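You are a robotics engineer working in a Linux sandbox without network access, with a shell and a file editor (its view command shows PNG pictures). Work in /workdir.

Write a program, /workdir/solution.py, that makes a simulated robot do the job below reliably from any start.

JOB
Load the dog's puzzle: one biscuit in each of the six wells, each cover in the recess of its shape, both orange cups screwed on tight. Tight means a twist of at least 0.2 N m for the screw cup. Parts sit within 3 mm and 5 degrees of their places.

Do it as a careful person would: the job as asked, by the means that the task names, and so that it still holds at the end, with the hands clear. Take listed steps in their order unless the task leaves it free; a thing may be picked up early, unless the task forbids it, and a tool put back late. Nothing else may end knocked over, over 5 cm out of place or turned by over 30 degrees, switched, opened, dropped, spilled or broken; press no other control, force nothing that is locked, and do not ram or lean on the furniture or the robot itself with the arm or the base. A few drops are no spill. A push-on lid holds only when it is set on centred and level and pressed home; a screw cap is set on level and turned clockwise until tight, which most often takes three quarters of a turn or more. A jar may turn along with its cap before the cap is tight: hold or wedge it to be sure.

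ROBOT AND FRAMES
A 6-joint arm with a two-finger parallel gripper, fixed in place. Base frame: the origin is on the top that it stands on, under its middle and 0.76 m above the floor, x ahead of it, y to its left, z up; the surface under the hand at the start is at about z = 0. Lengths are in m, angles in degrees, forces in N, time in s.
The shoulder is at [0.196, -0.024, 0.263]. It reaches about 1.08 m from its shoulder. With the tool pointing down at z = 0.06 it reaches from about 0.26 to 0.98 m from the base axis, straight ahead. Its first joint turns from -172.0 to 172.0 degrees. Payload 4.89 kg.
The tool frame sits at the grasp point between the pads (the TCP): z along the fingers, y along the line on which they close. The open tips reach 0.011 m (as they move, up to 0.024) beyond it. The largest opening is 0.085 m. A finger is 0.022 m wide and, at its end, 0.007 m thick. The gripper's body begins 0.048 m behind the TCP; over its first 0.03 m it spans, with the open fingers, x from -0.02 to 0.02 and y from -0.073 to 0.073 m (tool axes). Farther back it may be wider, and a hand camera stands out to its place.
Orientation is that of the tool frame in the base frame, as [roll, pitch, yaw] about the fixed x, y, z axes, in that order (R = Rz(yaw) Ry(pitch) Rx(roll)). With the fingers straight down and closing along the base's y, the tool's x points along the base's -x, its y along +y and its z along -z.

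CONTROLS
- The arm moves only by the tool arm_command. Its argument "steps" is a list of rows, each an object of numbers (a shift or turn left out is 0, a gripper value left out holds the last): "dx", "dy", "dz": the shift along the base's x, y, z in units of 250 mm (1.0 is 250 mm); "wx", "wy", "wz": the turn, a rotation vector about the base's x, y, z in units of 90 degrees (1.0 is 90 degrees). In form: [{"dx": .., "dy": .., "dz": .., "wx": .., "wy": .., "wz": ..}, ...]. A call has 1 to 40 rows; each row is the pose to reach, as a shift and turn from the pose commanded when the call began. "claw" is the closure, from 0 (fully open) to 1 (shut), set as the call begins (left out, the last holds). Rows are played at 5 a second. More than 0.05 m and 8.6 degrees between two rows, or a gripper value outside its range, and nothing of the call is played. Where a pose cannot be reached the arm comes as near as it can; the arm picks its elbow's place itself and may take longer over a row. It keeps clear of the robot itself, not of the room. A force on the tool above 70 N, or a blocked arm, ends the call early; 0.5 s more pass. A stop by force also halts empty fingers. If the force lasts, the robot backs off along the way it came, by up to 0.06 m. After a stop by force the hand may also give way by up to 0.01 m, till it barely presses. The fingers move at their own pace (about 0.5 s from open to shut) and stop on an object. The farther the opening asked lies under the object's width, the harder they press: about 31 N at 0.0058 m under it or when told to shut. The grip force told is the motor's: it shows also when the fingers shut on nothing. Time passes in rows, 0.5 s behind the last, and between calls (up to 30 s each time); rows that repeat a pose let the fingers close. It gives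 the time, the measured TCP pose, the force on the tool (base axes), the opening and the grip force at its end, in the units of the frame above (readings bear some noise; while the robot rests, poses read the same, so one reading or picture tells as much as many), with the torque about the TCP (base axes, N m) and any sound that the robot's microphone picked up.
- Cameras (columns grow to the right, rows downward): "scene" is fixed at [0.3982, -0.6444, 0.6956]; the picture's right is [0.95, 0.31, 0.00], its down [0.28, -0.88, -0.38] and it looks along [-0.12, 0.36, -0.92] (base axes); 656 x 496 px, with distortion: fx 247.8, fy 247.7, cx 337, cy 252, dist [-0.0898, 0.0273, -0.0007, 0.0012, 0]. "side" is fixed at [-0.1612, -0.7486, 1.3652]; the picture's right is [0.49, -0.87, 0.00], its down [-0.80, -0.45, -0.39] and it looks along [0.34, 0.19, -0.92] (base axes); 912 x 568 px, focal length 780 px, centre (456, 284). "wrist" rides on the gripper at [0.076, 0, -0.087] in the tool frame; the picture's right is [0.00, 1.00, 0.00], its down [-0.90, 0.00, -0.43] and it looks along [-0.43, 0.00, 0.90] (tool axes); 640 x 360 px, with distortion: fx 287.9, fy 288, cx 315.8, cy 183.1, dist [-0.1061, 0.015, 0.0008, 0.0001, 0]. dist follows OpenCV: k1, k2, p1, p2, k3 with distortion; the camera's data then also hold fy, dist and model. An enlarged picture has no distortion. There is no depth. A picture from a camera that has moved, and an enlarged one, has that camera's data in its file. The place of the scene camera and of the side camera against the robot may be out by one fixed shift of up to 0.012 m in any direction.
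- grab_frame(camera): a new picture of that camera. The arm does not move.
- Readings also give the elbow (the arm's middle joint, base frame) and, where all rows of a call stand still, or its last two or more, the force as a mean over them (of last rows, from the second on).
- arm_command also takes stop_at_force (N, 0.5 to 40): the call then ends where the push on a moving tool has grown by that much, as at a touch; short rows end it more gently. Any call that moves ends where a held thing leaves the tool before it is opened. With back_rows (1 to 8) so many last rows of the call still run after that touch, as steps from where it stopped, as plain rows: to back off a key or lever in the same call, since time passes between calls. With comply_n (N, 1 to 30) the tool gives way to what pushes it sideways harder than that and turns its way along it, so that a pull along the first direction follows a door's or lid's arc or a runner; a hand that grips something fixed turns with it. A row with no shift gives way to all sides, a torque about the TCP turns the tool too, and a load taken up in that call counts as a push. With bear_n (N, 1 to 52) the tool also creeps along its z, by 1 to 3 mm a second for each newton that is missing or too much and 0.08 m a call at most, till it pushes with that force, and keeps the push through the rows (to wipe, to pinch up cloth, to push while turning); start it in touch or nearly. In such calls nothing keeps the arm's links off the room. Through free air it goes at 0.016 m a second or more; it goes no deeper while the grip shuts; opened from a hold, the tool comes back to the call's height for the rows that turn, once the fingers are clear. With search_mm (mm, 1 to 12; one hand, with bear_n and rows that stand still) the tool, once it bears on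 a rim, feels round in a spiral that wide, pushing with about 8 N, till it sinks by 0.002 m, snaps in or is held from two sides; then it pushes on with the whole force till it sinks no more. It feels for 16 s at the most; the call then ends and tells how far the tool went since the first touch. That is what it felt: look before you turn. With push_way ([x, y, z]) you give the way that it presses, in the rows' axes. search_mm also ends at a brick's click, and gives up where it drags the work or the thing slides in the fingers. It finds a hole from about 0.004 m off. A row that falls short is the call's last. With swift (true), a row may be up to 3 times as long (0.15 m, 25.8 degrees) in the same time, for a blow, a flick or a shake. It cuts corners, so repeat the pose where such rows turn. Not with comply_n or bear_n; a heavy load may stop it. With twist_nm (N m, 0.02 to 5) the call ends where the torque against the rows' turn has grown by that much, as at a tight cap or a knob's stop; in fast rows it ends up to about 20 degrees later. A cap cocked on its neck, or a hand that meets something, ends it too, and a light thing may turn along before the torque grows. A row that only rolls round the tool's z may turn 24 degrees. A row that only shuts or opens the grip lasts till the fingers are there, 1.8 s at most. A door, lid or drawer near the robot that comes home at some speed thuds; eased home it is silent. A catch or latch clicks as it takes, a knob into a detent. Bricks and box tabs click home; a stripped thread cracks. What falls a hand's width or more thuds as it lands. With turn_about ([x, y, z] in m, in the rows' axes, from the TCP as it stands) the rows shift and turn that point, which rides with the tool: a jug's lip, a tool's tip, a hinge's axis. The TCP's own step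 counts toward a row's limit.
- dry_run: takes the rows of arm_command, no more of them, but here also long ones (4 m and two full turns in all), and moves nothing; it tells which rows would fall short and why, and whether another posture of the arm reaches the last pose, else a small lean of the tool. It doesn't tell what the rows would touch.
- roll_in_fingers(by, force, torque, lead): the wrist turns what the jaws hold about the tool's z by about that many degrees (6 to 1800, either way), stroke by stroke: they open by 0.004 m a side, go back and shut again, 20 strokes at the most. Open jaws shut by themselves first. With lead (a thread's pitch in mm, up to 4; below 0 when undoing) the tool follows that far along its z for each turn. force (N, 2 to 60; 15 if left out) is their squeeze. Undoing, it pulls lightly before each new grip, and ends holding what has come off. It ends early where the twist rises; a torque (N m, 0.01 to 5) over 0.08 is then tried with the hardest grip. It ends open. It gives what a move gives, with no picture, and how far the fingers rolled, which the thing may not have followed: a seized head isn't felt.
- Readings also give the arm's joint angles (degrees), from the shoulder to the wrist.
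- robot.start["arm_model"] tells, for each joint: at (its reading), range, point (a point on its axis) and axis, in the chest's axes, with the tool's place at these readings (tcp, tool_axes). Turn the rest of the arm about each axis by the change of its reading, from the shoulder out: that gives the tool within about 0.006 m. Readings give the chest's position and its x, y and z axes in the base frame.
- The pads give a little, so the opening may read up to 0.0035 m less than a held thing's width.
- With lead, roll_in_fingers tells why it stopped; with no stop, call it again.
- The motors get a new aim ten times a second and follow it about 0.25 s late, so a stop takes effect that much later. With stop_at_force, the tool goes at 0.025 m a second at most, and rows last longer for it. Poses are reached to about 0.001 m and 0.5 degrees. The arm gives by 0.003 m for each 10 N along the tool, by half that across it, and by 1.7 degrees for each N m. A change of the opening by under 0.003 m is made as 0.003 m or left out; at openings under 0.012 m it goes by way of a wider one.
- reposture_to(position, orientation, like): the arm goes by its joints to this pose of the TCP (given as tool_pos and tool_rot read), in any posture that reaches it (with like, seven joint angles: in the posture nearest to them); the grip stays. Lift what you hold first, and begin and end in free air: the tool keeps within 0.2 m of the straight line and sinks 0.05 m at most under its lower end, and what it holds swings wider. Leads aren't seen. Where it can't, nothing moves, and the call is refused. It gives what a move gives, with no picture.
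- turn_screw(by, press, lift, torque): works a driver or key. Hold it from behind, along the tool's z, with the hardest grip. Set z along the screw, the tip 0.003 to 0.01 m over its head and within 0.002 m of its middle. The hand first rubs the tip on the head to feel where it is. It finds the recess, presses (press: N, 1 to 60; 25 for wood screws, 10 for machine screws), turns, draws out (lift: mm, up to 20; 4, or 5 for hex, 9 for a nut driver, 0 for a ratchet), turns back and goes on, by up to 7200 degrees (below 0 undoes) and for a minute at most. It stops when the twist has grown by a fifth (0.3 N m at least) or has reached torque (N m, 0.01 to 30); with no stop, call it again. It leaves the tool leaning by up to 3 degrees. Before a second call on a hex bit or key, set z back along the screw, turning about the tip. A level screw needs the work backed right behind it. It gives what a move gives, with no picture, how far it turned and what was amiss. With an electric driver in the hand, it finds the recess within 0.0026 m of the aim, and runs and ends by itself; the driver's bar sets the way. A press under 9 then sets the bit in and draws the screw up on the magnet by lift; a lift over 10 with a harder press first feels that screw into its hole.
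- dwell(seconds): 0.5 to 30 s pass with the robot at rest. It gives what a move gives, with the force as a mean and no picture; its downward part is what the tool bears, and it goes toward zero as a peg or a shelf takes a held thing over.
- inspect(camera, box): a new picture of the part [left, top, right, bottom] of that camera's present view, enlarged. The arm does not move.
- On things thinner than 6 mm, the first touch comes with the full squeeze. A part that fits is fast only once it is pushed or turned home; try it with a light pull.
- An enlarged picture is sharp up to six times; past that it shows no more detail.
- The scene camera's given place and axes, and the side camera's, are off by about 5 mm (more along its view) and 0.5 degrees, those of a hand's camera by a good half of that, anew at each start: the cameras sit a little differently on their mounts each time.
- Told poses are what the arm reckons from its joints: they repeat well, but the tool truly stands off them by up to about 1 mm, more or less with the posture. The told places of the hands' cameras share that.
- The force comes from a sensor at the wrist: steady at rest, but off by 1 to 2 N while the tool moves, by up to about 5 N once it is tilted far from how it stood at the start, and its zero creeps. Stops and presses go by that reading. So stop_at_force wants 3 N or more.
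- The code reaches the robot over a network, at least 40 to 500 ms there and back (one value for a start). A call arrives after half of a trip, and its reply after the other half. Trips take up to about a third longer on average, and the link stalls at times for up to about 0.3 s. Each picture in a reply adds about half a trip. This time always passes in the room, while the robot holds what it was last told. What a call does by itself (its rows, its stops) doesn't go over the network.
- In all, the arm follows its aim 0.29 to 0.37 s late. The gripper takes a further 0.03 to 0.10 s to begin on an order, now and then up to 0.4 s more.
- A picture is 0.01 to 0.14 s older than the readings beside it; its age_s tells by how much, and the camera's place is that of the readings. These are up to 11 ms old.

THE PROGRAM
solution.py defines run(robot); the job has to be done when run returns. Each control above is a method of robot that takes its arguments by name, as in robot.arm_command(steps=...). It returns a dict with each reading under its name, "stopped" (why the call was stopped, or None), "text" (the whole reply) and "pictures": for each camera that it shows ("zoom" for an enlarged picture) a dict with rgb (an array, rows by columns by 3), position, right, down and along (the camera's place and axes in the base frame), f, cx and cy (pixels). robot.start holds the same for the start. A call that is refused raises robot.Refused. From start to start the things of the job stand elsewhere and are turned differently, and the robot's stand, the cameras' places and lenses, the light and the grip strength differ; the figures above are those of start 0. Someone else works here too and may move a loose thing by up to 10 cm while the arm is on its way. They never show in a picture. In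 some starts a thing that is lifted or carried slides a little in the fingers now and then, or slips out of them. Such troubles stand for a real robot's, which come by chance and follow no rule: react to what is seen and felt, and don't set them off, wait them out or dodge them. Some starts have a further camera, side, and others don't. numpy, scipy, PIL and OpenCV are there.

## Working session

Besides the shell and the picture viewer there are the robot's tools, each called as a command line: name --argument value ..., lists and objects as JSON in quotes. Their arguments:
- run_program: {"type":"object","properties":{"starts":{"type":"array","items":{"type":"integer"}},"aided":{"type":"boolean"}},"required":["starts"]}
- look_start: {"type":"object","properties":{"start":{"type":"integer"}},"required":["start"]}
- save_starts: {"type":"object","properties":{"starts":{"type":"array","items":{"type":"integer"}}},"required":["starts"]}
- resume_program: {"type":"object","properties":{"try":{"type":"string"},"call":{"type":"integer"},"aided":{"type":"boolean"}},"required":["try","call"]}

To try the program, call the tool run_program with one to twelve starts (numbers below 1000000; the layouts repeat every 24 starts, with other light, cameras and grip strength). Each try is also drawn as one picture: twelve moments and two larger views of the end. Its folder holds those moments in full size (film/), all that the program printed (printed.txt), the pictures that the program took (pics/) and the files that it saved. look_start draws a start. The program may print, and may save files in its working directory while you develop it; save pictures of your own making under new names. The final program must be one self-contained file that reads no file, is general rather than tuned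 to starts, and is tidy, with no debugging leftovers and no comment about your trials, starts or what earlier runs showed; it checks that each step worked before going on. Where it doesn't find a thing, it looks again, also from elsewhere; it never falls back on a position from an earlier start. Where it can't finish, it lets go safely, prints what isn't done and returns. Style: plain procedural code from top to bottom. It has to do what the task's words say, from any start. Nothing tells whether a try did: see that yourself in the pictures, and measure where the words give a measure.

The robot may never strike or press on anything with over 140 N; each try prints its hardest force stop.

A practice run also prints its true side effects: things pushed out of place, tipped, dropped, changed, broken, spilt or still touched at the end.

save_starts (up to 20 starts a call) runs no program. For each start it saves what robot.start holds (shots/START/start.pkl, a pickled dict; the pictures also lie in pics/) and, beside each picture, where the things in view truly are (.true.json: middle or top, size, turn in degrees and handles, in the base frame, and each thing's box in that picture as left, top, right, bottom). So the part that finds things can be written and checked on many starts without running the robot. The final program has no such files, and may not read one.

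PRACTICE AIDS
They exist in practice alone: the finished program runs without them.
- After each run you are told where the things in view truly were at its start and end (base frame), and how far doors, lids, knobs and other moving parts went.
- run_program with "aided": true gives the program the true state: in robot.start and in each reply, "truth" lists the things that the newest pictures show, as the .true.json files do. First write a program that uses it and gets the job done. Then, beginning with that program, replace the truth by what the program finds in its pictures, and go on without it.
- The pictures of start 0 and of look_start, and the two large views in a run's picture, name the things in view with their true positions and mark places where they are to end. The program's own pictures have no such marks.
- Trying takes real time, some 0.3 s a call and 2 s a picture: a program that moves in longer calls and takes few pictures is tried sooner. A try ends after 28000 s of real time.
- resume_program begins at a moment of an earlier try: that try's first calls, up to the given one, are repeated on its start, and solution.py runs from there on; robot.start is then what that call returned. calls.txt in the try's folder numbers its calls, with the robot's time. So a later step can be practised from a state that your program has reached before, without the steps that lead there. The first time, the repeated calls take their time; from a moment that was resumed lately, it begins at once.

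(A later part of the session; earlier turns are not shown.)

```bash
cd /workdir && ls -la src tmp runs && cat src/a_geometry.py
```

```text
runs:
total 36
drwxr-xr-x 9 agent agent 4096 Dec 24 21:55 .
drwxr-xr-x 8 agent agent 4096 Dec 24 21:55 ..
drwxr-xr-x 3 agent agent 4096 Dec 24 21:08 002_start1
drwxr-xr-x 4 agent agent 4096 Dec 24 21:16 004_start9
drwxr-xr-x 4 agent agent 4096 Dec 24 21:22 005_start9
drwxr-xr-x 4 agent agent 4096 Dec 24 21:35 006_start9
drwxr-xr-x 4 agent agent 4096 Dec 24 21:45 007_start9
drwxr-xr-x 4 agent agent 4096 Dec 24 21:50 008_start13
drwxr-xr-x 4 agent agent 4096 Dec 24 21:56 009_start33

src:
total 36
drwxr-xr-x 2 agent agent  4096 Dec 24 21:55 .
drwxr-xr-x 8 agent agent  4096 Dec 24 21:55 ..
-rw-r--r-- 1 agent agent  5938 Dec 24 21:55 a_geometry.py
-rw-r--r-- 1 agent agent 10231 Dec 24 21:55 b_motion.py
-rw-r--r-- 1 agent agent  4004 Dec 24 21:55 c_camera.py
-rw-r--r-- 1 agent agent  2907 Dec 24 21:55 z_collect.py

tmp:
total 23060
drwxr-xr-x 2 agent agent    4096 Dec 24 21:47 .
drwxr-xr-x 8 agent agent    4096 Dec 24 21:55 ..
-rw-r--r-- 1 agent agent 1635037 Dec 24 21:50 a.png
-rw-r--r-- 1 agent agent 1047383 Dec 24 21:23 b.png
-rw-r--r-- 1 agent agent    3673 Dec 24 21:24 dv.py
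-rw-r--r-- 1 agent agent     409 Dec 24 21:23 m1.py
-rw-r--r-- 1 agent agent     691 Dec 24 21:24 m2.pkl
-rw-r--r-- 1 agent agent    1185 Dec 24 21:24 m2.py
-rw-r--r-- 1 agent agent    1316 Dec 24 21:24 m3.py
-rw-r--r-- 1 agent agent    3398 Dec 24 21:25 m4.py
-rw-r--r-- 1 agent agent    1727 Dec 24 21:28 m5.py
-rw-r--r-- 1 agent agent     545 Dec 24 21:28 m6.py
-rw-r--r-- 1 agent agent    1483 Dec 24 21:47 m7.py
-rw-r--r-- 1 agent agent 3587834 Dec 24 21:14 m_scene0.png
-rw-r--r-- 1 agent agent 3678435 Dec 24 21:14 m_scene1.png
-rw-r--r-- 1 agent agent 4335866 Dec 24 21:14 m_side0.png
-rw-r--r-- 1 agent agent 4349038 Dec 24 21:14 m_side1.png
-rw-r--r-- 1 agent agent 2387659 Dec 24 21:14 m_wrist0.png
-rw-r--r-- 1 agent agent 2521714 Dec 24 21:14 m_wrist1.png
-rw-r--r-- 1 agent agent     632 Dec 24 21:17 mg.py
-rw-r--r-- 1 agent agent     829 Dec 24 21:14 mont.py
-rw-r--r-- 1 agent agent    1134 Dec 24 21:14 tr.py
"""Loads the dog's puzzle: a biscuit in each well, four covers in their recesses, two cups screwed on.

Poses are 4 x 4 matrices in the base frame; a thing's pose is that of the middle of its underside.
Lengths are in metres and angles in degrees.
"""
from itertools import product
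from types import SimpleNamespace

import cv2
import numpy as np
from scipy.optimize import least_squares
from scipy.spatial.transform import Rotation

# What is known about the robot and the things on the table; filled in by run().
W = SimpleNamespace()

# ---------------------------------------------------------------- measures of the things

PUZZLE_TOP, NECK_TOP, LEDGE, WELL_FLOOR, WELL_RADIUS = 0.036, 0.048, 0.029, 0.009, 0.023
BOARD_TOP = 0.010
BOARD_SIZES = {"biscuit": (0.25, 0.20), "cover": (0.30, 0.21)}
WELLS = {"square": (-0.088, 0.045), "pentagon": (0.088, 0.045), "round": (-0.088, -0.045),
         "hexagon": (0.088, -0.045), "far neck": (0.0, 0.045), "near neck": (0.0, -0.045)}
NECKS = ("far neck", "near neck")
# Number of sides (0: a circle), apothem of the cover, apothem of the outline painted round its recess.
COVERS = {"square": (4, 0.0280, 0.0325), "pentagon": (5, 0.0280, 0.0325),
          "round": (0, 0.0300, 0.0346), "hexagon": (6, 0.0285, 0.0330)}
COVER_TOP, KNOB_TOP, KNOB_RADIUS = 0.009, 0.031, 0.0095
CUP_TOP, CUP_RADIUS, CUP_PITCH = 0.023, 0.0295, 0.004
BISCUIT_TOP, LOBE_AT, LOBE_RADIUS, WAIST = 0.012, (0.0145, 0.005), 0.00575, 0.0065
# The instruction card leans back from its front edge: half width, lean, height, depth of its foot.
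CARD_HALF, CARD_LEAN, CARD_TOP, CARD_FOOT = 0.21, 0.150, 0.265, 0.193


class Failed(Exception):
    """A step could not be done."""


# ---------------------------------------------------------------- poses and solids

def shift(x=0.0, y=0.0, z=0.0):
    pose = np.eye(4)
    pose[:3, 3] = x, y, z
    return pose


def turn(x=0.0, y=0.0, z=0.0):
    """The pose turned by this rotation vector."""
    pose = np.eye(4)
    pose[:3, :3] = cv2.Rodrigues(np.radians([x, y, z]))[0]
    return pose


def inverse(pose):
    return np.linalg.inv(pose)


def apply(pose, points):
    return np.asarray(points) @ pose[:3, :3].T + pose[:3, 3]


def unit(vectors):
    return vectors / (np.linalg.norm(vectors, axis=-1, keepdims=True) + 1e-12)


def turn_between(a, b):
    """The rotation vector, in the base's axes, that takes pose a's axes to pose b's."""
    return Rotation.from_matrix(b[:3, :3] @ a[:3, :3].T).as_rotvec(degrees=True)


def angle_between(a, b):
    return np.linalg.norm(turn_between(a, b))


def distance(a, b):
    return np.linalg.norm(a[:3, 3] - b[:3, 3])


def tilt_of(pose):
    return np.degrees(np.arccos(np.clip(pose[2, 2], -1, 1)))


def levelled(pose):
    """The pose turned the shortest way till its z points straight up."""
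    axis = unit(np.cross(pose[:3, 2], [0, 0, 1]) + [1e-9, 0, 0])
    level = turn(*(axis * tilt_of(pose))) @ pose
    level[:3, 3] = pose[:3, 3]
    return level


def side_normals(sides):
    """Outward normals of a regular polygon with one side facing -y."""
    angles = np.radians(np.arange(sides) * 360 / sides - 90)
    return np.c_[np.cos(angles), np.sin(angles), np.zeros(sides)]


def prism(sides, apothem, bottom, top, at=(0.0, 0.0)):
    """A convex solid as rows (normal, offset): inside, normal . point + offset is below 0 for all rows."""
    normals = side_normals(sides or 16)
    walls = np.c_[normals, -apothem - normals[:, :2] @ at]
    return np.vstack([walls, [0, 0, 1, -top], [0, 0, -1, bottom]])


def box(left, right, front, back, bottom, top):
    return np.c_[np.vstack([-np.eye(3), np.eye(3)]), [left, front, bottom, -right, -back, -top]]


def slab(size, top, corner):
    """A board with cut corners."""
    half = np.array(size) / 2
    reach = half.sum() * 0.7071 - 0.4142 * corner
    cuts = [[0.7071 * sx, 0.7071 * sy, 0, -reach] for sx, sy in product((-1, 1), repeat=2)]
    return np.vstack([box(-half[0], half[0], -half[1], half[1], -1, top), cuts])


def placed(pose, solids):
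    back = inverse(pose)
    return [solid @ back for solid in solids]


def gap_to(solid, points):
    """A lower bound of each point's distance from the solid; negative inside."""
    return (points @ solid[:, :3].T + solid[:, 3]).max(axis=-1)


def hidden(points, eye, solids, grow=0.0):
    """Which points have one of the solids between themselves and the eye."""
    covered = np.zeros(len(points), bool)
    for solid in solids:
        start = points @ solid[:, :3].T + solid[:, 3] - grow
        rate = (eye @ solid[:, :3].T + solid[:, 3] - grow) - start
        crossing = -start / np.where(abs(rate) < 1e-12, 1e-12, rate)
        enter = np.where(rate < 0, crossing, 0).max(axis=1)
        leave = np.where(rate >= 0, crossing, 1).min(axis=1)
        covered |= np.maximum(enter, 0) < np.minimum(leave, 1)
    return covered


def part_solids(kind):
    if kind == "cup":
        return [prism(0, CUP_RADIUS, 0, CUP_TOP - 0.002)]
    if kind == "biscuit":
        lobes = [prism(0, LOBE_RADIUS - 0.0001, 0, BISCUIT_TOP, (sx * LOBE_AT[0], sy * LOBE_AT[1]))
                 for sx, sy in product((-1, 1), repeat=2)]
        return lobes + [box(-LOBE_AT[0], LOBE_AT[0], -WAIST, WAIST, 0, BISCUIT_TOP)]
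    sides, apothem, _ = COVERS[kind]
    return [prism(sides, apothem - 0.0004 * (not sides), 0, COVER_TOP), prism(0, 0.0092, 0, KNOB_TOP - 0.001)]


def puzzle_solids():
    necks = [prism(0, 0.0265, 0, NECK_TOP, WELLS[name]) for name in NECKS]
    return [slab((0.28, 0.195), PUZZLE_TOP, 0.022)] + necks


def card_solid():
    """The wedge that the card and its foot fill; its pose is that of the middle of its front edge."""
    front = unit(np.array([0, -CARD_TOP, CARD_LEAN]))
    back = unit(np.array([0, CARD_TOP, CARD_FOOT - CARD_LEAN]))
    return np.vstack([box(-CARD_HALF, CARD_HALF, -0.002, CARD_FOOT, -1, CARD_TOP),
                      [*front, -0.002], [*back, -back[1] * CARD_FOOT]])
```

```bash
cd /workdir && cat src/b_motion.py src/c_camera.py src/z_collect.py
```

```text
# ---------------------------------------------------------------- the arm and the hand

POINTING_DOWN = np.diag([-1.0, 1.0, -1.0])
FULL_OPENING = 0.085
CAMERA_AT = np.array([0.076, 0.0, -0.087])
STAND = [box(-0.115, 0.155, -0.215, 0.13, -1, 0.1), prism(0, 0.03, 0, 1.5, (-0.08, -0.175))]


def arm_measures(start):
    """Link lengths and offsets of the arm, from the model that the robot gives."""
    model = start["arm_model"]
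    points = np.array(model["point"]) + start["chest position"]
    tcp = np.array(model["tcp"]) + start["chest position"]
    left, along = np.array(model["axis"][1]), np.array(model["tool_axes"][2])
    side = (points - points[0]) @ left
    in_plane = points - np.outer(side, left)
    tool = (tcp - points[5]) @ along
    return SimpleNamespace(
        axis=points[0], shoulder_side=side[1], wrist_side=side[5], tool=tool,
        upper=np.linalg.norm(in_plane[3] - in_plane[1]), fore=np.linalg.norm(in_plane[4] - in_plane[3]),
        wrist=np.linalg.norm(tcp - tool * along - points[5]))


def posture_of(pose):
    """First joint, reach and height of the TCP, the tool's two leans, and the last joint."""
    wrist = pose[:3, 3] - W.arm.tool * pose[:3, 2] - W.arm.axis
    aside = np.arcsin(min(1.0, W.arm.wrist_side / np.hypot(wrist[0], wrist[1])))
    swing = np.degrees(np.arctan2(wrist[1], wrist[0]) - aside)
    back = turn(z=-swing)[:3, :3]
    lean = back @ pose[:3, :3] @ POINTING_DOWN
    pitch, roll, spin = np.degrees([np.arctan2(lean[0, 2], lean[2, 2]), -np.arcsin(lean[1, 2]),
                                    np.arctan2(lean[1, 0], lean[1, 1])])
    return np.array([swing, (back @ (pose[:3, 3] - W.arm.axis))[0], pose[2, 3], pitch, roll, -spin])


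def pose_of(posture):
    swing, reach, height, pitch, roll, spin = posture
    pose = turn(y=pitch) @ turn(x=roll) @ turn(z=-spin)
    pose[:3, :3] = pose[:3, :3] @ POINTING_DOWN
    pose[:3, 3] = reach, W.arm.wrist_side + W.arm.tool * pose[1, 2], height
    return shift(W.arm.axis[0], W.arm.axis[1]) @ turn(z=swing) @ pose


def arm_spheres(pose):
    """Rows (x, y, z, radius) that fill the arm at this tool pose, or None where it is out of reach."""
    arm = W.arm
    swing, _, _, pitch, roll, spin = posture_of(pose)
    frame = shift(*arm.axis) @ turn(z=swing)
    hub = apply(inverse(frame), pose[:3, 3] - arm.tool * pose[:3, 2])
    bend = hub - arm.wrist * turn(y=pitch)[:3, 0]
    span = np.hypot(bend[0], bend[2])
    folded = (span ** 2 - arm.upper ** 2 - arm.fore ** 2) / (2 * arm.upper * arm.fore)
    if not (-0.93 < folded < 0.975 and bend[0] > 0.03 and abs(spin) < 171 and abs(roll) < 65):
        return None
    rise = np.arctan2(bend[2], bend[0]) + np.arccos((span ** 2 + arm.upper ** 2 - arm.fore ** 2)
                                                    / (2 * span * arm.upper))
    elbow = arm.upper * np.array([np.cos(rise), 0, np.sin(rise)])
    left = np.array([0, arm.shoulder_side, 0])
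    links = [([*(0.6 * left), 0.083], [*(1.1 * left), 0.083], 4),
             ([*left, 0.07], [*(elbow + left), 0.07], 14),
             ([*elbow, 0.046], [bend[0], 0.005, bend[2], 0.046], 14),
             ([bend[0], -0.02, bend[2], 0.052], [*bend, 0.052], 6),
             ([*bend, 0.052], [*hub, 0.052], 4)]
    spheres = np.vstack([np.linspace(*link) for link in links])
    spheres[:, :3] = apply(frame, spheres[:, :3])
    return spheres


def tip_reach(opening):
    """How far the finger tips stand out beyond the TCP; they swing on an arc as they close."""
    return np.sqrt(0.0575 ** 2 - (opening / 2 - 0.0055) ** 2) - 0.033


def hand_spheres(opening):
    """Rows (x, y, z, radius) on the fingers and in the gripper's body, in the tool frame."""
    tip = tip_reach(opening)
    rows = [(x * (0.011 + 0.06 * up), side * (opening / 2 + out * (0.007 + 0.47 * up)), tip - up, 0.001 + 0.08 * up)
            for side, x, out, up in product((-1, 1), (-1, -0.5, 0, 0.5, 1), (0, 1),
                                            (0, 0.005, 0.011, 0.02, 0.03, 0.04, 0.05))]
    knuckle = max(opening / 2 + 0.012, 0.042)
    rows += [(0, side * knuckle, z, 0.026) for side, z in product((-1, 0, 1), (tip - 0.068, -0.075))]
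    rows += [(0, 0, -z, 0.052) for z in (0.10, 0.13, 0.16, 0.19, 0.22, 0.26)]
    rows += [(0.082, 0, -0.10, 0.034), (0.055, 0, -0.11, 0.02), (-0.045, 0, -0.12, 0.035)]
    return np.array(rows)


def hand_solids(opening):
    """The fingers and their links as the hand camera sees them, in the tool frame."""
    tip, half = tip_reach(opening), opening / 2
    finger = np.vstack([box(-0.0125, 0.0125, half, 1, tip - 0.06, tip),
                        [0, 0.905, 0.425, -0.905 * (half + 0.008) - 0.425 * tip]])
    link = box(-0.02, 0.02, half + 0.002, max(half + 0.033, 0.064), -0.1, tip - 0.036)
    mirror = [1, -1, 1, 1]
    return [finger, link, finger * mirror, link * mirror, box(-0.02, 0.02, -0.06, 0.06, -0.1, -0.03)]


def fixed_solids():
    """The table, the stand, the card with what stands behind it, and the boards."""
    solids = [np.array([[0, 0, 1, -W.table]])] + STAND + W.clutter
    if W.card is not None:
        solids += placed(W.card, [card_solid(), box(-0.25, 0.32, CARD_FOOT, 0.45, -1, 0.19)])
    for name, pose in W.boards.items():
        solids += placed(pose, [slab(BOARD_SIZES[name], BOARD_TOP, 0.018)])
    return solids


def obstacles(but=None):
    solids = fixed_solids()
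    if W.puzzle is not None:
        solids += placed(W.puzzle, puzzle_solids())
    for part in W.parts:
        if part is not but and part is not W.held:
            solids += placed(part.pose, part_solids(part.kind))
    return solids


def clearance(pose, spheres, solids):
    """The least gap between the solids and the arm with these tool-frame spheres; -1 if out of reach."""
    arm = arm_spheres(pose)
    if arm is None:
        return -1.0
    points = np.vstack([apply(pose, spheres[:, :3]), arm[:, :3]])
    radii = np.r_[spheres[:, 3], arm[:, 3]]
    return min((gap_to(solid, points) - radii).min() for solid in solids)


def moving_spheres(opening):
    """The hand together with what it holds."""
    spheres = hand_spheres(opening)
    if W.held is None:
        return spheres
    rim = apply(W.grip, EDGES[W.held.kind][::3, :3])
    return np.vstack([spheres, np.c_[rim, np.full(len(rim), 0.001)]])


# ---------------------------------------------------------------- moving

def note(reply):
    """Keeps the readings of a reply."""
    W.reply = reply
    W.tool = shift(*reply["tool_pos"])
    W.tool[:3, :3] = Rotation.from_euler("xyz", reply["tool_rot"], degrees=True).as_matrix()
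    W.opening = reply["opening"]
    return reply


def rows_through(poses):
    return [dict(zip(("dx", "dy", "dz", "wx", "wy", "wz"),
                     np.r_[(pose[:3, 3] - W.tool[:3, 3]) / 0.25, turn_between(W.tool, pose) / 90].tolist()))
            for pose in poses]


def line(start, goal, step=0.03, degrees=7.0):
    """Poses along the straight way from start (left out) to goal."""
    spin = turn_between(start, goal)
    count = int(max(1, np.ceil(distance(start, goal) / step), np.ceil(np.linalg.norm(spin) / degrees)))
    poses = []
    for share in np.arange(1, count + 1) / count:
        pose = turn(*(share * spin)) @ start
        pose[:3, 3] = start[:3, 3] + share * (goal[:3, 3] - start[:3, 3])
        poses.append(pose)
    return poses


def sweep(start, goal):
    """Poses from one posture (left out) to another, with the arm swinging about its first joint."""
    change = abs(goal - start)
    length = np.radians(change[0]) * max(start[1], goal[1]) + np.hypot(change[1], change[2]) + 0.004 * change[4]
    spin = abs(goal[0] - start[0] - goal[5] + start[5]) + change[3] + change[4]
    count = int(max(1, np.ceil(length / 0.035), np.ceil(spin / 7)))
    return [pose_of(start + (goal - start) * (index + 1) / count) for index in range(count)]


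def claw_for(opening):
    return float(np.clip(1 - opening / FULL_OPENING, 0, 1))


def follow(poses, **options):
    """Plays the poses and lets the arm settle; tells whether it was not stopped on the way."""
    poses = list(poses) + [poses[-1]] * 2
    for first in range(0, len(poses), 36):
        note(W.robot.arm_command(steps=rows_through(poses[first:first + 36]), **options))
        if W.reply["stopped"] or "out of reach" in W.reply["text"]:
            return False
    return True


def set_opening(opening):
    note(W.robot.arm_command(steps=[{}] * 4, claw=claw_for(opening)))


def plan_route(goal, opening, but=None):
    """A clear way to the goal, as low as it can be, or None."""
    spheres, solids = moving_spheres(opening), obstacles(but)
    if clearance(goal, spheres, solids) < 0:
        return None
    start, end = posture_of(W.tool), posture_of(goal)
    least = min(0.004, clearance(W.tool, spheres, solids) - 0.001, clearance(goal, spheres, solids) - 0.001)
    routes = [[start, end]] if distance(W.tool, goal) < 0.03 or min(start[2], end[2]) > 0.09 else []
    for height in (0.09, 0.11, 0.15, 0.22, 0.30, 0.38):
        up, over = start.copy(), end.copy()
        up[2], over[2] = max(height, start[2]), max(height, end[2])
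        turned, unturned = np.r_[up[:3], over[3:]], np.r_[over[:3], up[3:]]
        routes += [[start, up, over, end], [start, up, turned, over, end], [start, up, unturned, over, end]]
    for route in routes:
        poses = [pose for a, b in zip(route, route[1:]) if abs(a - b).max() > 1e-6 for pose in sweep(a, b)]
        if all(clearance(pose, spheres, solids) > least for pose in poses):
            return poses or [goal]
    return None


def robot_accepts(poses):
    """Asks the robot whether it can pass through these poses."""
    chosen = poses[::-(len(poses) // 30 + 1)][::-1]
    return "would fall short" not in W.robot.dry_run(steps=rows_through(chosen))["text"]


def travel(goal, opening=None, but=None, then=()):
    """Goes to the goal by a clear way, if there is one and the poses in `then` can be reached from it."""
    route = plan_route(goal, W.opening if opening is None else opening, but)
    if route is None or not robot_accepts(route + list(then)):
        return False
    follow(route, **({} if opening is None else {"claw": claw_for(opening)}))
    return distance(W.tool, goal) < 0.005


# ---------------------------------------------------------------- pictures

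def make_view(picture, on_hand):
    """A picture with its camera; on_hand applies the hand camera's measured mounting error."""
    told = shift(*picture["position"])
    told[:3, :3] = np.array([picture["right"], picture["down"], picture["along"]]).T
    smooth = cv2.GaussianBlur(picture["rgb"].astype(np.float32), (0, 0), 0.8)
    return SimpleNamespace(
        told=told, camera=told @ W.mount_error if on_hand else told, image=np.log(smooth + 12),
        focal=np.array([picture["f"], picture.get("fy", picture["f"])]),
        centre=np.array([picture["cx"], picture["cy"]]), dist=picture.get("dist", np.zeros(5)),
        size=np.array(smooth.shape[1::-1]), tool=W.tool,
        hand=placed(W.tool, hand_solids(W.opening)) if on_hand else [])


def project(view, points):
    """Pixels of base-frame points; what lies far outside the view lands far outside the picture."""
    local = (points - view.camera[:3, 3]) @ view.camera[:3, :3]
    depth = np.maximum(local[..., 2], 1e-6)
    x, y = local[..., 0] / depth, local[..., 1] / depth
    k1, k2, p1, p2, _ = view.dist
    r2 = np.minimum(x * x + y * y, 3.0)
    radial = 1 + k1 * r2 + k2 * r2 * r2
    bent = np.stack([x * radial + 2 * p1 * x * y + p2 * (r2 + 2 * x * x),
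                     y * radial + 2 * p2 * x * y + p1 * (r2 + 2 * y * y)], axis=-1)
    return np.clip(bent * view.focal + view.centre, -9999, 9999)


def in_picture(view, pixels, margin=2):
    return ((pixels > margin) & (pixels < view.size - 1 - margin)).all(axis=-1)


def sample(image, pixels):
    return cv2.remap(image, pixels.astype(np.float32), None, cv2.INTER_LINEAR, borderMode=cv2.BORDER_REPLICATE)


def snap():
    return make_view(W.robot.grab_frame(camera="wrist")["pictures"]["wrist"], True)


def snap_close(point, radius):
    """An enlarged picture of the hand camera round a point."""
    lens = SimpleNamespace(**{**vars(W.lens), "camera": W.tool @ W.lens_on_tool @ W.mount_error})
    middle = project(lens, point)
    half = min(lens.focal[1] * radius / np.linalg.norm(point - lens.camera[:3, 3]), lens.size[1] / 2 - 2)
    half = half * lens.size / lens.size[1]
    middle = np.clip(middle, half, lens.size - half)
    window = [int(value) for value in np.r_[middle - half, middle + half]]
    return make_view(W.robot.inspect(camera="wrist", box=window)["pictures"]["zoom"], True)


def look_at(point, span, slant=(0, 0, -1), opening=FULL_OPENING, facing=None, strictness=1.0):
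    """Brings the hand camera to `span` from the point, looking as nearly along `slant` as it can.

    With `facing`, the picture's downward direction is to be that one.
    """
    ray = unit(np.array([-0.26, 0, 0.97]))
    here = posture_of(W.tool)
    swing = np.degrees(np.arctan2(point[1] - W.arm.axis[1], point[0] - W.arm.axis[0]))
    choices = []
    for spin, pitch, roll in product(range(0, 360, 30), (-45, -30, -15, 0, 15, 30), (-30, -15, 0, 15, 30, 45)):
        pose = turn(z=swing) @ turn(y=pitch, x=roll) @ turn(z=spin)
        pose[:3, :3] = pose[:3, :3] @ POINTING_DOWN
        pose[:3, 3] = point - pose[:3, :3] @ (CAMERA_AT + span * ray)
        askew = np.degrees(np.arccos(np.clip(pose[:3, :3] @ ray @ unit(np.array(slant, float)), -1, 1)))
        cost = strictness * askew + 0.3 * np.hypot(pitch, roll) + 0.06 * abs(posture_of(pose)[5] - here[5])
        choices.append((cost + (0 if facing is None else 40 * (1 + pose[:3, 0] @ facing)), pose))
    spheres, solids = moving_spheres(opening), obstacles()
    screens = STAND + ([] if W.card is None else placed(W.card, [card_solid()]))
    tries = 0
    for _, pose in sorted(choices, key=lambda choice: choice[0]):
        if clearance(pose, spheres, solids) > 0.01 and not hidden(point[None], apply(pose, CAMERA_AT), screens, -0.003):
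            if travel(pose, None if W.held else opening):
                return True
            tries += 1
            if tries == 8:
                break
    return False


import pickle
EDGES={}
def run(robot):
    W.robot=robot;note(robot.start);W.arm=arm_measures(robot.start);print(W.arm)
    W.mount_error=np.eye(4);W.table=0.0;W.clutter=[];W.card=None;W.boards={};W.puzzle=None;W.parts=[];W.held=None
    W.lens=make_view(robot.start['pictures']['wrist'],True);W.lens_on_tool=inverse(W.tool)@W.lens.told
    print(posture_of(W.tool),robot.start['joint angles'])
    log=[];truth=list(robot.start['truth'])
    def keep(tag,r):
        p=r['pictures'].get('zoom') or r['pictures']['wrist']
        log.append(dict(tag=tag,pic=p,tool=W.tool,opening=W.opening,truth=r['truth']))
        for t in r['truth']:
            if t['name'] not in [o['name'] for o in truth] : truth.append(t)
            if t['name']=='leaflet':
                if W.card is None: print('LEAF',t['centre'],t['yaw'],np.round((inverse(W.tool)@make_view(p,False).told)[:3,3],4),np.round(W.lens_on_tool[:3,3],4))
                W.card=shift(*t['centre'][:2])@turn(z=t['yaw'])@shift(y=-0.0965)
    class R:
        def __getattr__(s,n):return getattr(robot,n)
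        def inspect(s,**k):
            r=robot.inspect(**k);keep(W.tag,r);return r
        def grab_frame(s,**k):
            r=robot.grab_frame(**k);keep(W.tag,r);return r
    W.robot=R()
    g=lambda n:[t for t in truth if t['name']==n]
    pz=g('dog puzzle')[0];C=np.array([*pz['centre'][:2],PUZZLE_TOP])
    W.puzzle=shift(*C[:2])@turn(z=pz['yaw'])
    B=np.mean([t['centre'] for t in g('bone biscuit')],0)
    cv=[t for t in truth if t['name'] in('square cover','round cover','pentagon cover','hexagon cover','screw cup')]
    V=np.mean([t['centre'] for t in cv],0)
    d=unit((V-B)*[1,1,0]);left=np.array([-d[1],d[0],0])
    follow(line(W.tool,shift(z=0.40-W.tool[2,3])@W.tool))
    W.tag='card'
    print('card',look_at(C+0.12*left,0.50,left*0.4+[0,0,-1],facing=left));snap()
    if W.card is None:
        print('no card');W.card=shift(*(C+0.15*left)[:2])@turn(z=np.degrees(np.arctan2(d[1],d[0])))
    for sl,fa in ((left*0.5,left),(d*0.45,d),(-d*0.45,-d)):
        W.tag='puzzle';print('pz',look_at(C,0.27,sl+[0,0,-1],facing=fa),posture_of(W.tool).round(2));snap()
    for tag,P,fa in (('covers',V,d),('covers',V,left),('biscuits',B,-d),('biscuits',B,left)):
        W.tag=tag;ok=look_at(P,0.36,facing=fa);print(tag,ok,posture_of(W.tool).round(2))
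        if ok:snap()
    bs=sorted(g('bone biscuit'),key=lambda t:-t['tilt']);cv.sort(key=lambda t:-t['tilt']-np.random.rand())
    for t in bs[:2+(bs[2]['tilt']>0)]+cv[:2]:
        P=np.array(t['centre']);W.tag=('close',t)
        for span,sl in ((0.19,[0,0,-1]),(0.17,list(turn(z=np.random.rand()*360)[:3,0]*0.5+[0,0,-1]))):
            ok=look_at(P,span,sl);print(t['name'],ok,posture_of(W.tool).round(2))
            if ok:snap_close(P,0.04 if 'bone' in t['name'] else 0.055)
    pickle.dump(dict(log=log,truth=truth,start={k:v for k,v in robot.start.items()}),open('log.pkl','wb'))
```

```bash
cd /workdir && cat runs/009_start33/printed.txt | head -60; ls runs/009_start33 runs/009_start33/pics; cat tmp/dv.py; cat tmp/tr.py; cat tmp/mg.py
```

```text
namespace(axis=array([0.06 , 0.   , 0.263]), shoulder_side=np.float64(0.13801659), wrist_side=np.float64(0.13405919), tool=np.float64(0.24205666999999995), upper=np.float64(0.42509237981510656), fore=np.float64(0.3919573190439451), wrist=np.float64(0.10003487688272308))
[-5.15841277e+01  5.68203620e-01  2.62000000e-01  5.49012368e-15
  4.36952531e-15 -5.14841277e+01] [-51.6, 15.6, 0.0, 99.8, 115.4, 90.0, -51.5]
card True
LEAF [0.466, -0.13, 0.133] 0.0 [ 0.0772  0.0008 -0.086 ] [ 0.0769 -0.0004 -0.0861]
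pz False [-4.6080e+01  5.2000e-01  4.3000e-01  1.3000e-01 -1.5000e-01 -1.3918e+02]
pz False [-4.6080e+01  5.2000e-01  4.3000e-01  1.3000e-01 -1.5000e-01 -1.3918e+02]
pz False [-4.6080e+01  5.2000e-01  4.3000e-01  1.3000e-01 -1.5000e-01 -1.3918e+02]
covers True [-19.2    0.82   0.26   3.88 -29.91 -52.01]
covers True [ -19.33    0.83    0.26    4.14  -29.89 -111.33]
biscuits False [ -19.33    0.83    0.26    4.14  -29.89 -111.33]
biscuits False [ -19.33    0.83    0.26    4.14  -29.89 -111.33]
bone biscuit False [ -19.33    0.83    0.26    4.14  -29.89 -111.33]
bone biscuit False [ -19.33    0.83    0.26    4.14  -29.89 -111.33]
bone biscuit False [ -19.33    0.83    0.26    4.14  -29.89 -111.33]
bone biscuit False [ -19.33    0.83    0.26    4.14  -29.89 -111.33]
screw cup False [ -19.33    0.83    0.26    4.14  -29.89 -111.33]
screw cup False [ -19.33    0.83    0.26    4.14  -29.89 -111.33]
hexagon cover True [-2.0540e+01  9.0000e-01  1.1000e-01 -1.8000e-01 -1.5180e+01 -1.2147e+02]
hexagon cover True [-15.73   0.92   0.08 -15.12 -30.42 -60.96]
runs/009_start33:
calls.txt
film
film.png
log.pkl
pics
printed.txt
solution.py

runs/009_start33/pics:
000_scene.json
000_scene.png
000_side.json
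000_side.png
000_wrist.json
000_wrist.png
005_wrist.json
005_wrist.png
006_wrist.json
006_wrist.png
007_wrist.json
007_wrist.png
008_wrist.json
008_wrist.png
012_wrist.json
012_wrist.png
015_wrist.json
015_wrist.png
019_zoom.json
019_zoom.png
023_zoom.json
023_zoom.png
import json,cv2,numpy as np,glob
from scipy.spatial.transform import Rotation as Rot
from scipy.ndimage import map_coordinates
from scipy.optimize import least_squares
def load(f):
    d=json.load(open(f[:-4]+'.json'))
    for k in ('position','right','down','along','dist'):
        if k in d:d[k]=np.array(d[k])
    d['rgb']=cv2.imread(f)[:,:,::-1].copy();d['name']=f
    return d
def proj(pic,P,he=np.zeros(6)):
    R=np.array([pic['right'],pic['down'],pic['along']])
    q=(P-pic['position'])@R.T
    q=Rot.from_rotvec(he[3:]).apply(q-he[:3])
    x=q[:,0]/q[:,2];y=q[:,1]/q[:,2]
    if 'dist' in pic:
        k1,k2,p1,p2,k3=pic['dist'];r2=x*x+y*y;s=1+k1*r2+k2*r2*r2
        x,y=x*s+2*p1*x*y+p2*(r2+2*x*x),y*s+p1*(r2+2*y*y)+2*p2*x*y
    return np.c_[pic['cx']+pic['f']*x,pic['cy']+pic.get('fy',pic['f'])*y]
def rect(pic,c,half,z,res,he=np.zeros(6),yaw=0):
    nx,ny=int(2*half[0]/res),int(2*half[1]/res)
    X,Y=np.meshgrid((np.arange(nx)-nx/2)*res,-(np.arange(ny)-ny/2)*res)
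    a=np.radians(yaw)
    P=np.c_[(c[0]+X*np.cos(a)-Y*np.sin(a)).ravel(),(c[1]+X*np.sin(a)+Y*np.cos(a)).ravel(),np.full(X.size,z)]
    uv=proj(pic,P,he).reshape(ny,nx,2).astype(np.float32)
    return cv2.remap(pic['rgb'],uv[...,0],uv[...,1],cv2.INTER_LINEAR)
def poly(n,apo,rot=0,per=8,margin=0.12):
    if n==0:
        a=np.linspace(0,2*np.pi,48,endpoint=False);N=np.c_[np.cos(a),np.sin(a)];return N*apo,N
    P=[];N=[]
    for k in range(n):
        a=np.radians(rot)+2*np.pi*k/n;nn=np.array([np.cos(a),np.sin(a)]);t=np.array([-nn[1],nn[0]])
        for s in np.linspace(-1+2*margin,1-2*margin,per):
            P.append(nn*apo+t*s*apo*np.tan(np.pi/n));N.append(nn)
    return np.array(P),np.array(N)
def curve(c,n,apo,z,rot=0):
    P,N=poly(n,apo,rot)
    return np.c_[P+c,np.full(len(P),z)],np.c_[N,np.zeros(len(P))]
def find(pic,P,N,he,rng,sign=None):
    if 'lab' not in pic: pic['lab']=cv2.GaussianBlur(pic['rgb'].astype(np.float32),(0,0),0.8)
    uv=proj(pic,P,he);T=np.cross(N,[0,0,1.])
    t=proj(pic,P+1e-4*T,he)-uv;t/=np.linalg.norm(t,axis=1)[:,None];n=np.c_[t[:,1],-t[:,0]]
    o=proj(pic,P+1e-4*N,he)-uv;n*=np.sign((n*o).sum(1))[:,None]
    s=np.arange(-rng,rng+.01,0.25)
    q=uv[:,None]+n[:,None]*s[None,:,None]
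    H,W=pic['rgb'].shape[:2]
    ok=(q[...,0].min(1)>2)&(q[...,0].max(1)<W-3)&(q[...,1].min(1)>2)&(q[...,1].max(1)<H-3)
    v=np.stack([map_coordinates(pic['lab'][...,k],[q[...,1],q[...,0]],order=1) for k in range(3)],-1)
    d=v[:,4:]-v[:,:-4]
    g=np.linalg.norm(d,axis=2) if sign is None else d@np.array(sign,float)
    k=g.argmax(1);ok&=(k>0)&(k<g.shape[1]-1)&(g.max(1)>3)
    w=np.clip(g-0.6*g.max(1)[:,None],0,None)*(abs(np.arange(g.shape[1])-k[:,None])<8)+1e-9
    off=(w*s[2:-2]).sum(1)/w.sum(1)
    return ok,uv+n*off[:,None],n
def solve(model,par,pics,free,rngs,hefree=True,he0=np.zeros(6),verbose=True):
    he=he0.copy();par=dict(par)
    for rng in rngs:
        C=model(par);obs=[]
        for pic in pics:
            for i,(P,N,sg) in enumerate(C):
                ok,q,n=find(pic,P,N,he,rng,sg)
                if ok.any():obs.append((pic,i,ok,q[ok],n[ok]))
        def res(x):
            p=dict(par);p.update(zip(free,x[6:]));C=model(p);h=x[:6] if hefree else he
            return np.concatenate([((proj(pic,C[i][0][ok],h)-q)*n).sum(1) for pic,i,ok,q,n in obs]+[(x[:6]-he0)*1])
        r=least_squares(res,np.r_[he,[par[k] for k in free]],loss='cauchy',f_scale=max(0.4,rng/8),x_scale=1e-3,max_nfev=15)
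        he=r.x[:6] if hefree else he;par.update(zip(free,r.x[6:]))
        if verbose:print(rng,len(r.fun),'med',np.median(abs(r.fun)).round(2),'he',(he*1e3).round(2))
    print({k:round(float(par[k]*1e3),2) for k in free})
    return par,he
import json,glob,numpy as np
def truth(s):
    out=[]
    for f in glob.glob(f'/workdir/shots/{s}/pics/*.true.json'):
        for t in json.load(open(f))['things']:
            if not any(o['name']==t['name'] and o['centre']==t['centre'] for o in out): out.append(t)
    return out
if __name__=='__main__':
  names=set()
  for s in range(24):
    T=truth(s)
    names|={(t['name'],tuple(t['size'])) for t in T}
    p=[t for t in T if t['name']=='dog puzzle'][0]
    b=[t for t in T if t['name']=='bone biscuit']
    c=[t for t in T if 'cover' in t['name'] and 'board' not in t['name'] or 'cup' in t['name']]
    r=lambda t:np.hypot(*t['centre'][:2])
    a=lambda t:np.degrees(np.arctan2(t['centre'][1],t['centre'][0]))
    print(s,p['centre'],p['yaw'],'nb',len(b),'tilt',[t['tilt'] for t in b if t['tilt']],'r %.2f-%.2f'%(min(map(r,b)),max(map(r,b))),'az %.0f..%.0f'%(min(map(a,b)),max(map(a,b))),'| nc',len(c),'tilt',[(t['name'],t['tilt']) for t in c if t['tilt']],'r %.2f-%.2f'%(min(map(r,c)),max(map(r,c))),'az %.0f..%.0f'%(min(map(a,c)),max(map(a,c))), 'zmin',min(t['foot_top_z'][0] for t in T))
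  for n in sorted(names):print(n)
import sys,cv2,numpy as np
# usage: mg.py out ncol scale files...
out,nc,sc=sys.argv[1],int(sys.argv[2]),float(sys.argv[3])
ims=[cv2.imread(f) for f in sys.argv[4:]]
h=max(i.shape[0] for i in ims);w=max(i.shape[1] for i in ims)
o=[]
for i,f in zip(ims,sys.argv[4:]):
    c=np.zeros((h,w,3),np.uint8);c[:i.shape[0],:i.shape[1]]=i
    c=cv2.resize(c,None,fx=sc,fy=sc,interpolation=cv2.INTER_AREA if sc<1 else cv2.INTER_CUBIC)
    cv2.putText(c,f.split('/')[-1][:-4],(3,14),0,0.45,(0,255,0),1)
    o.append(c)
while len(o)%nc:o.append(np.zeros_like(o[0]))
cv2.imwrite(out,np.vstack([np.hstack(o[i:i+nc]) for i in range(0,len(o),nc)]))
```

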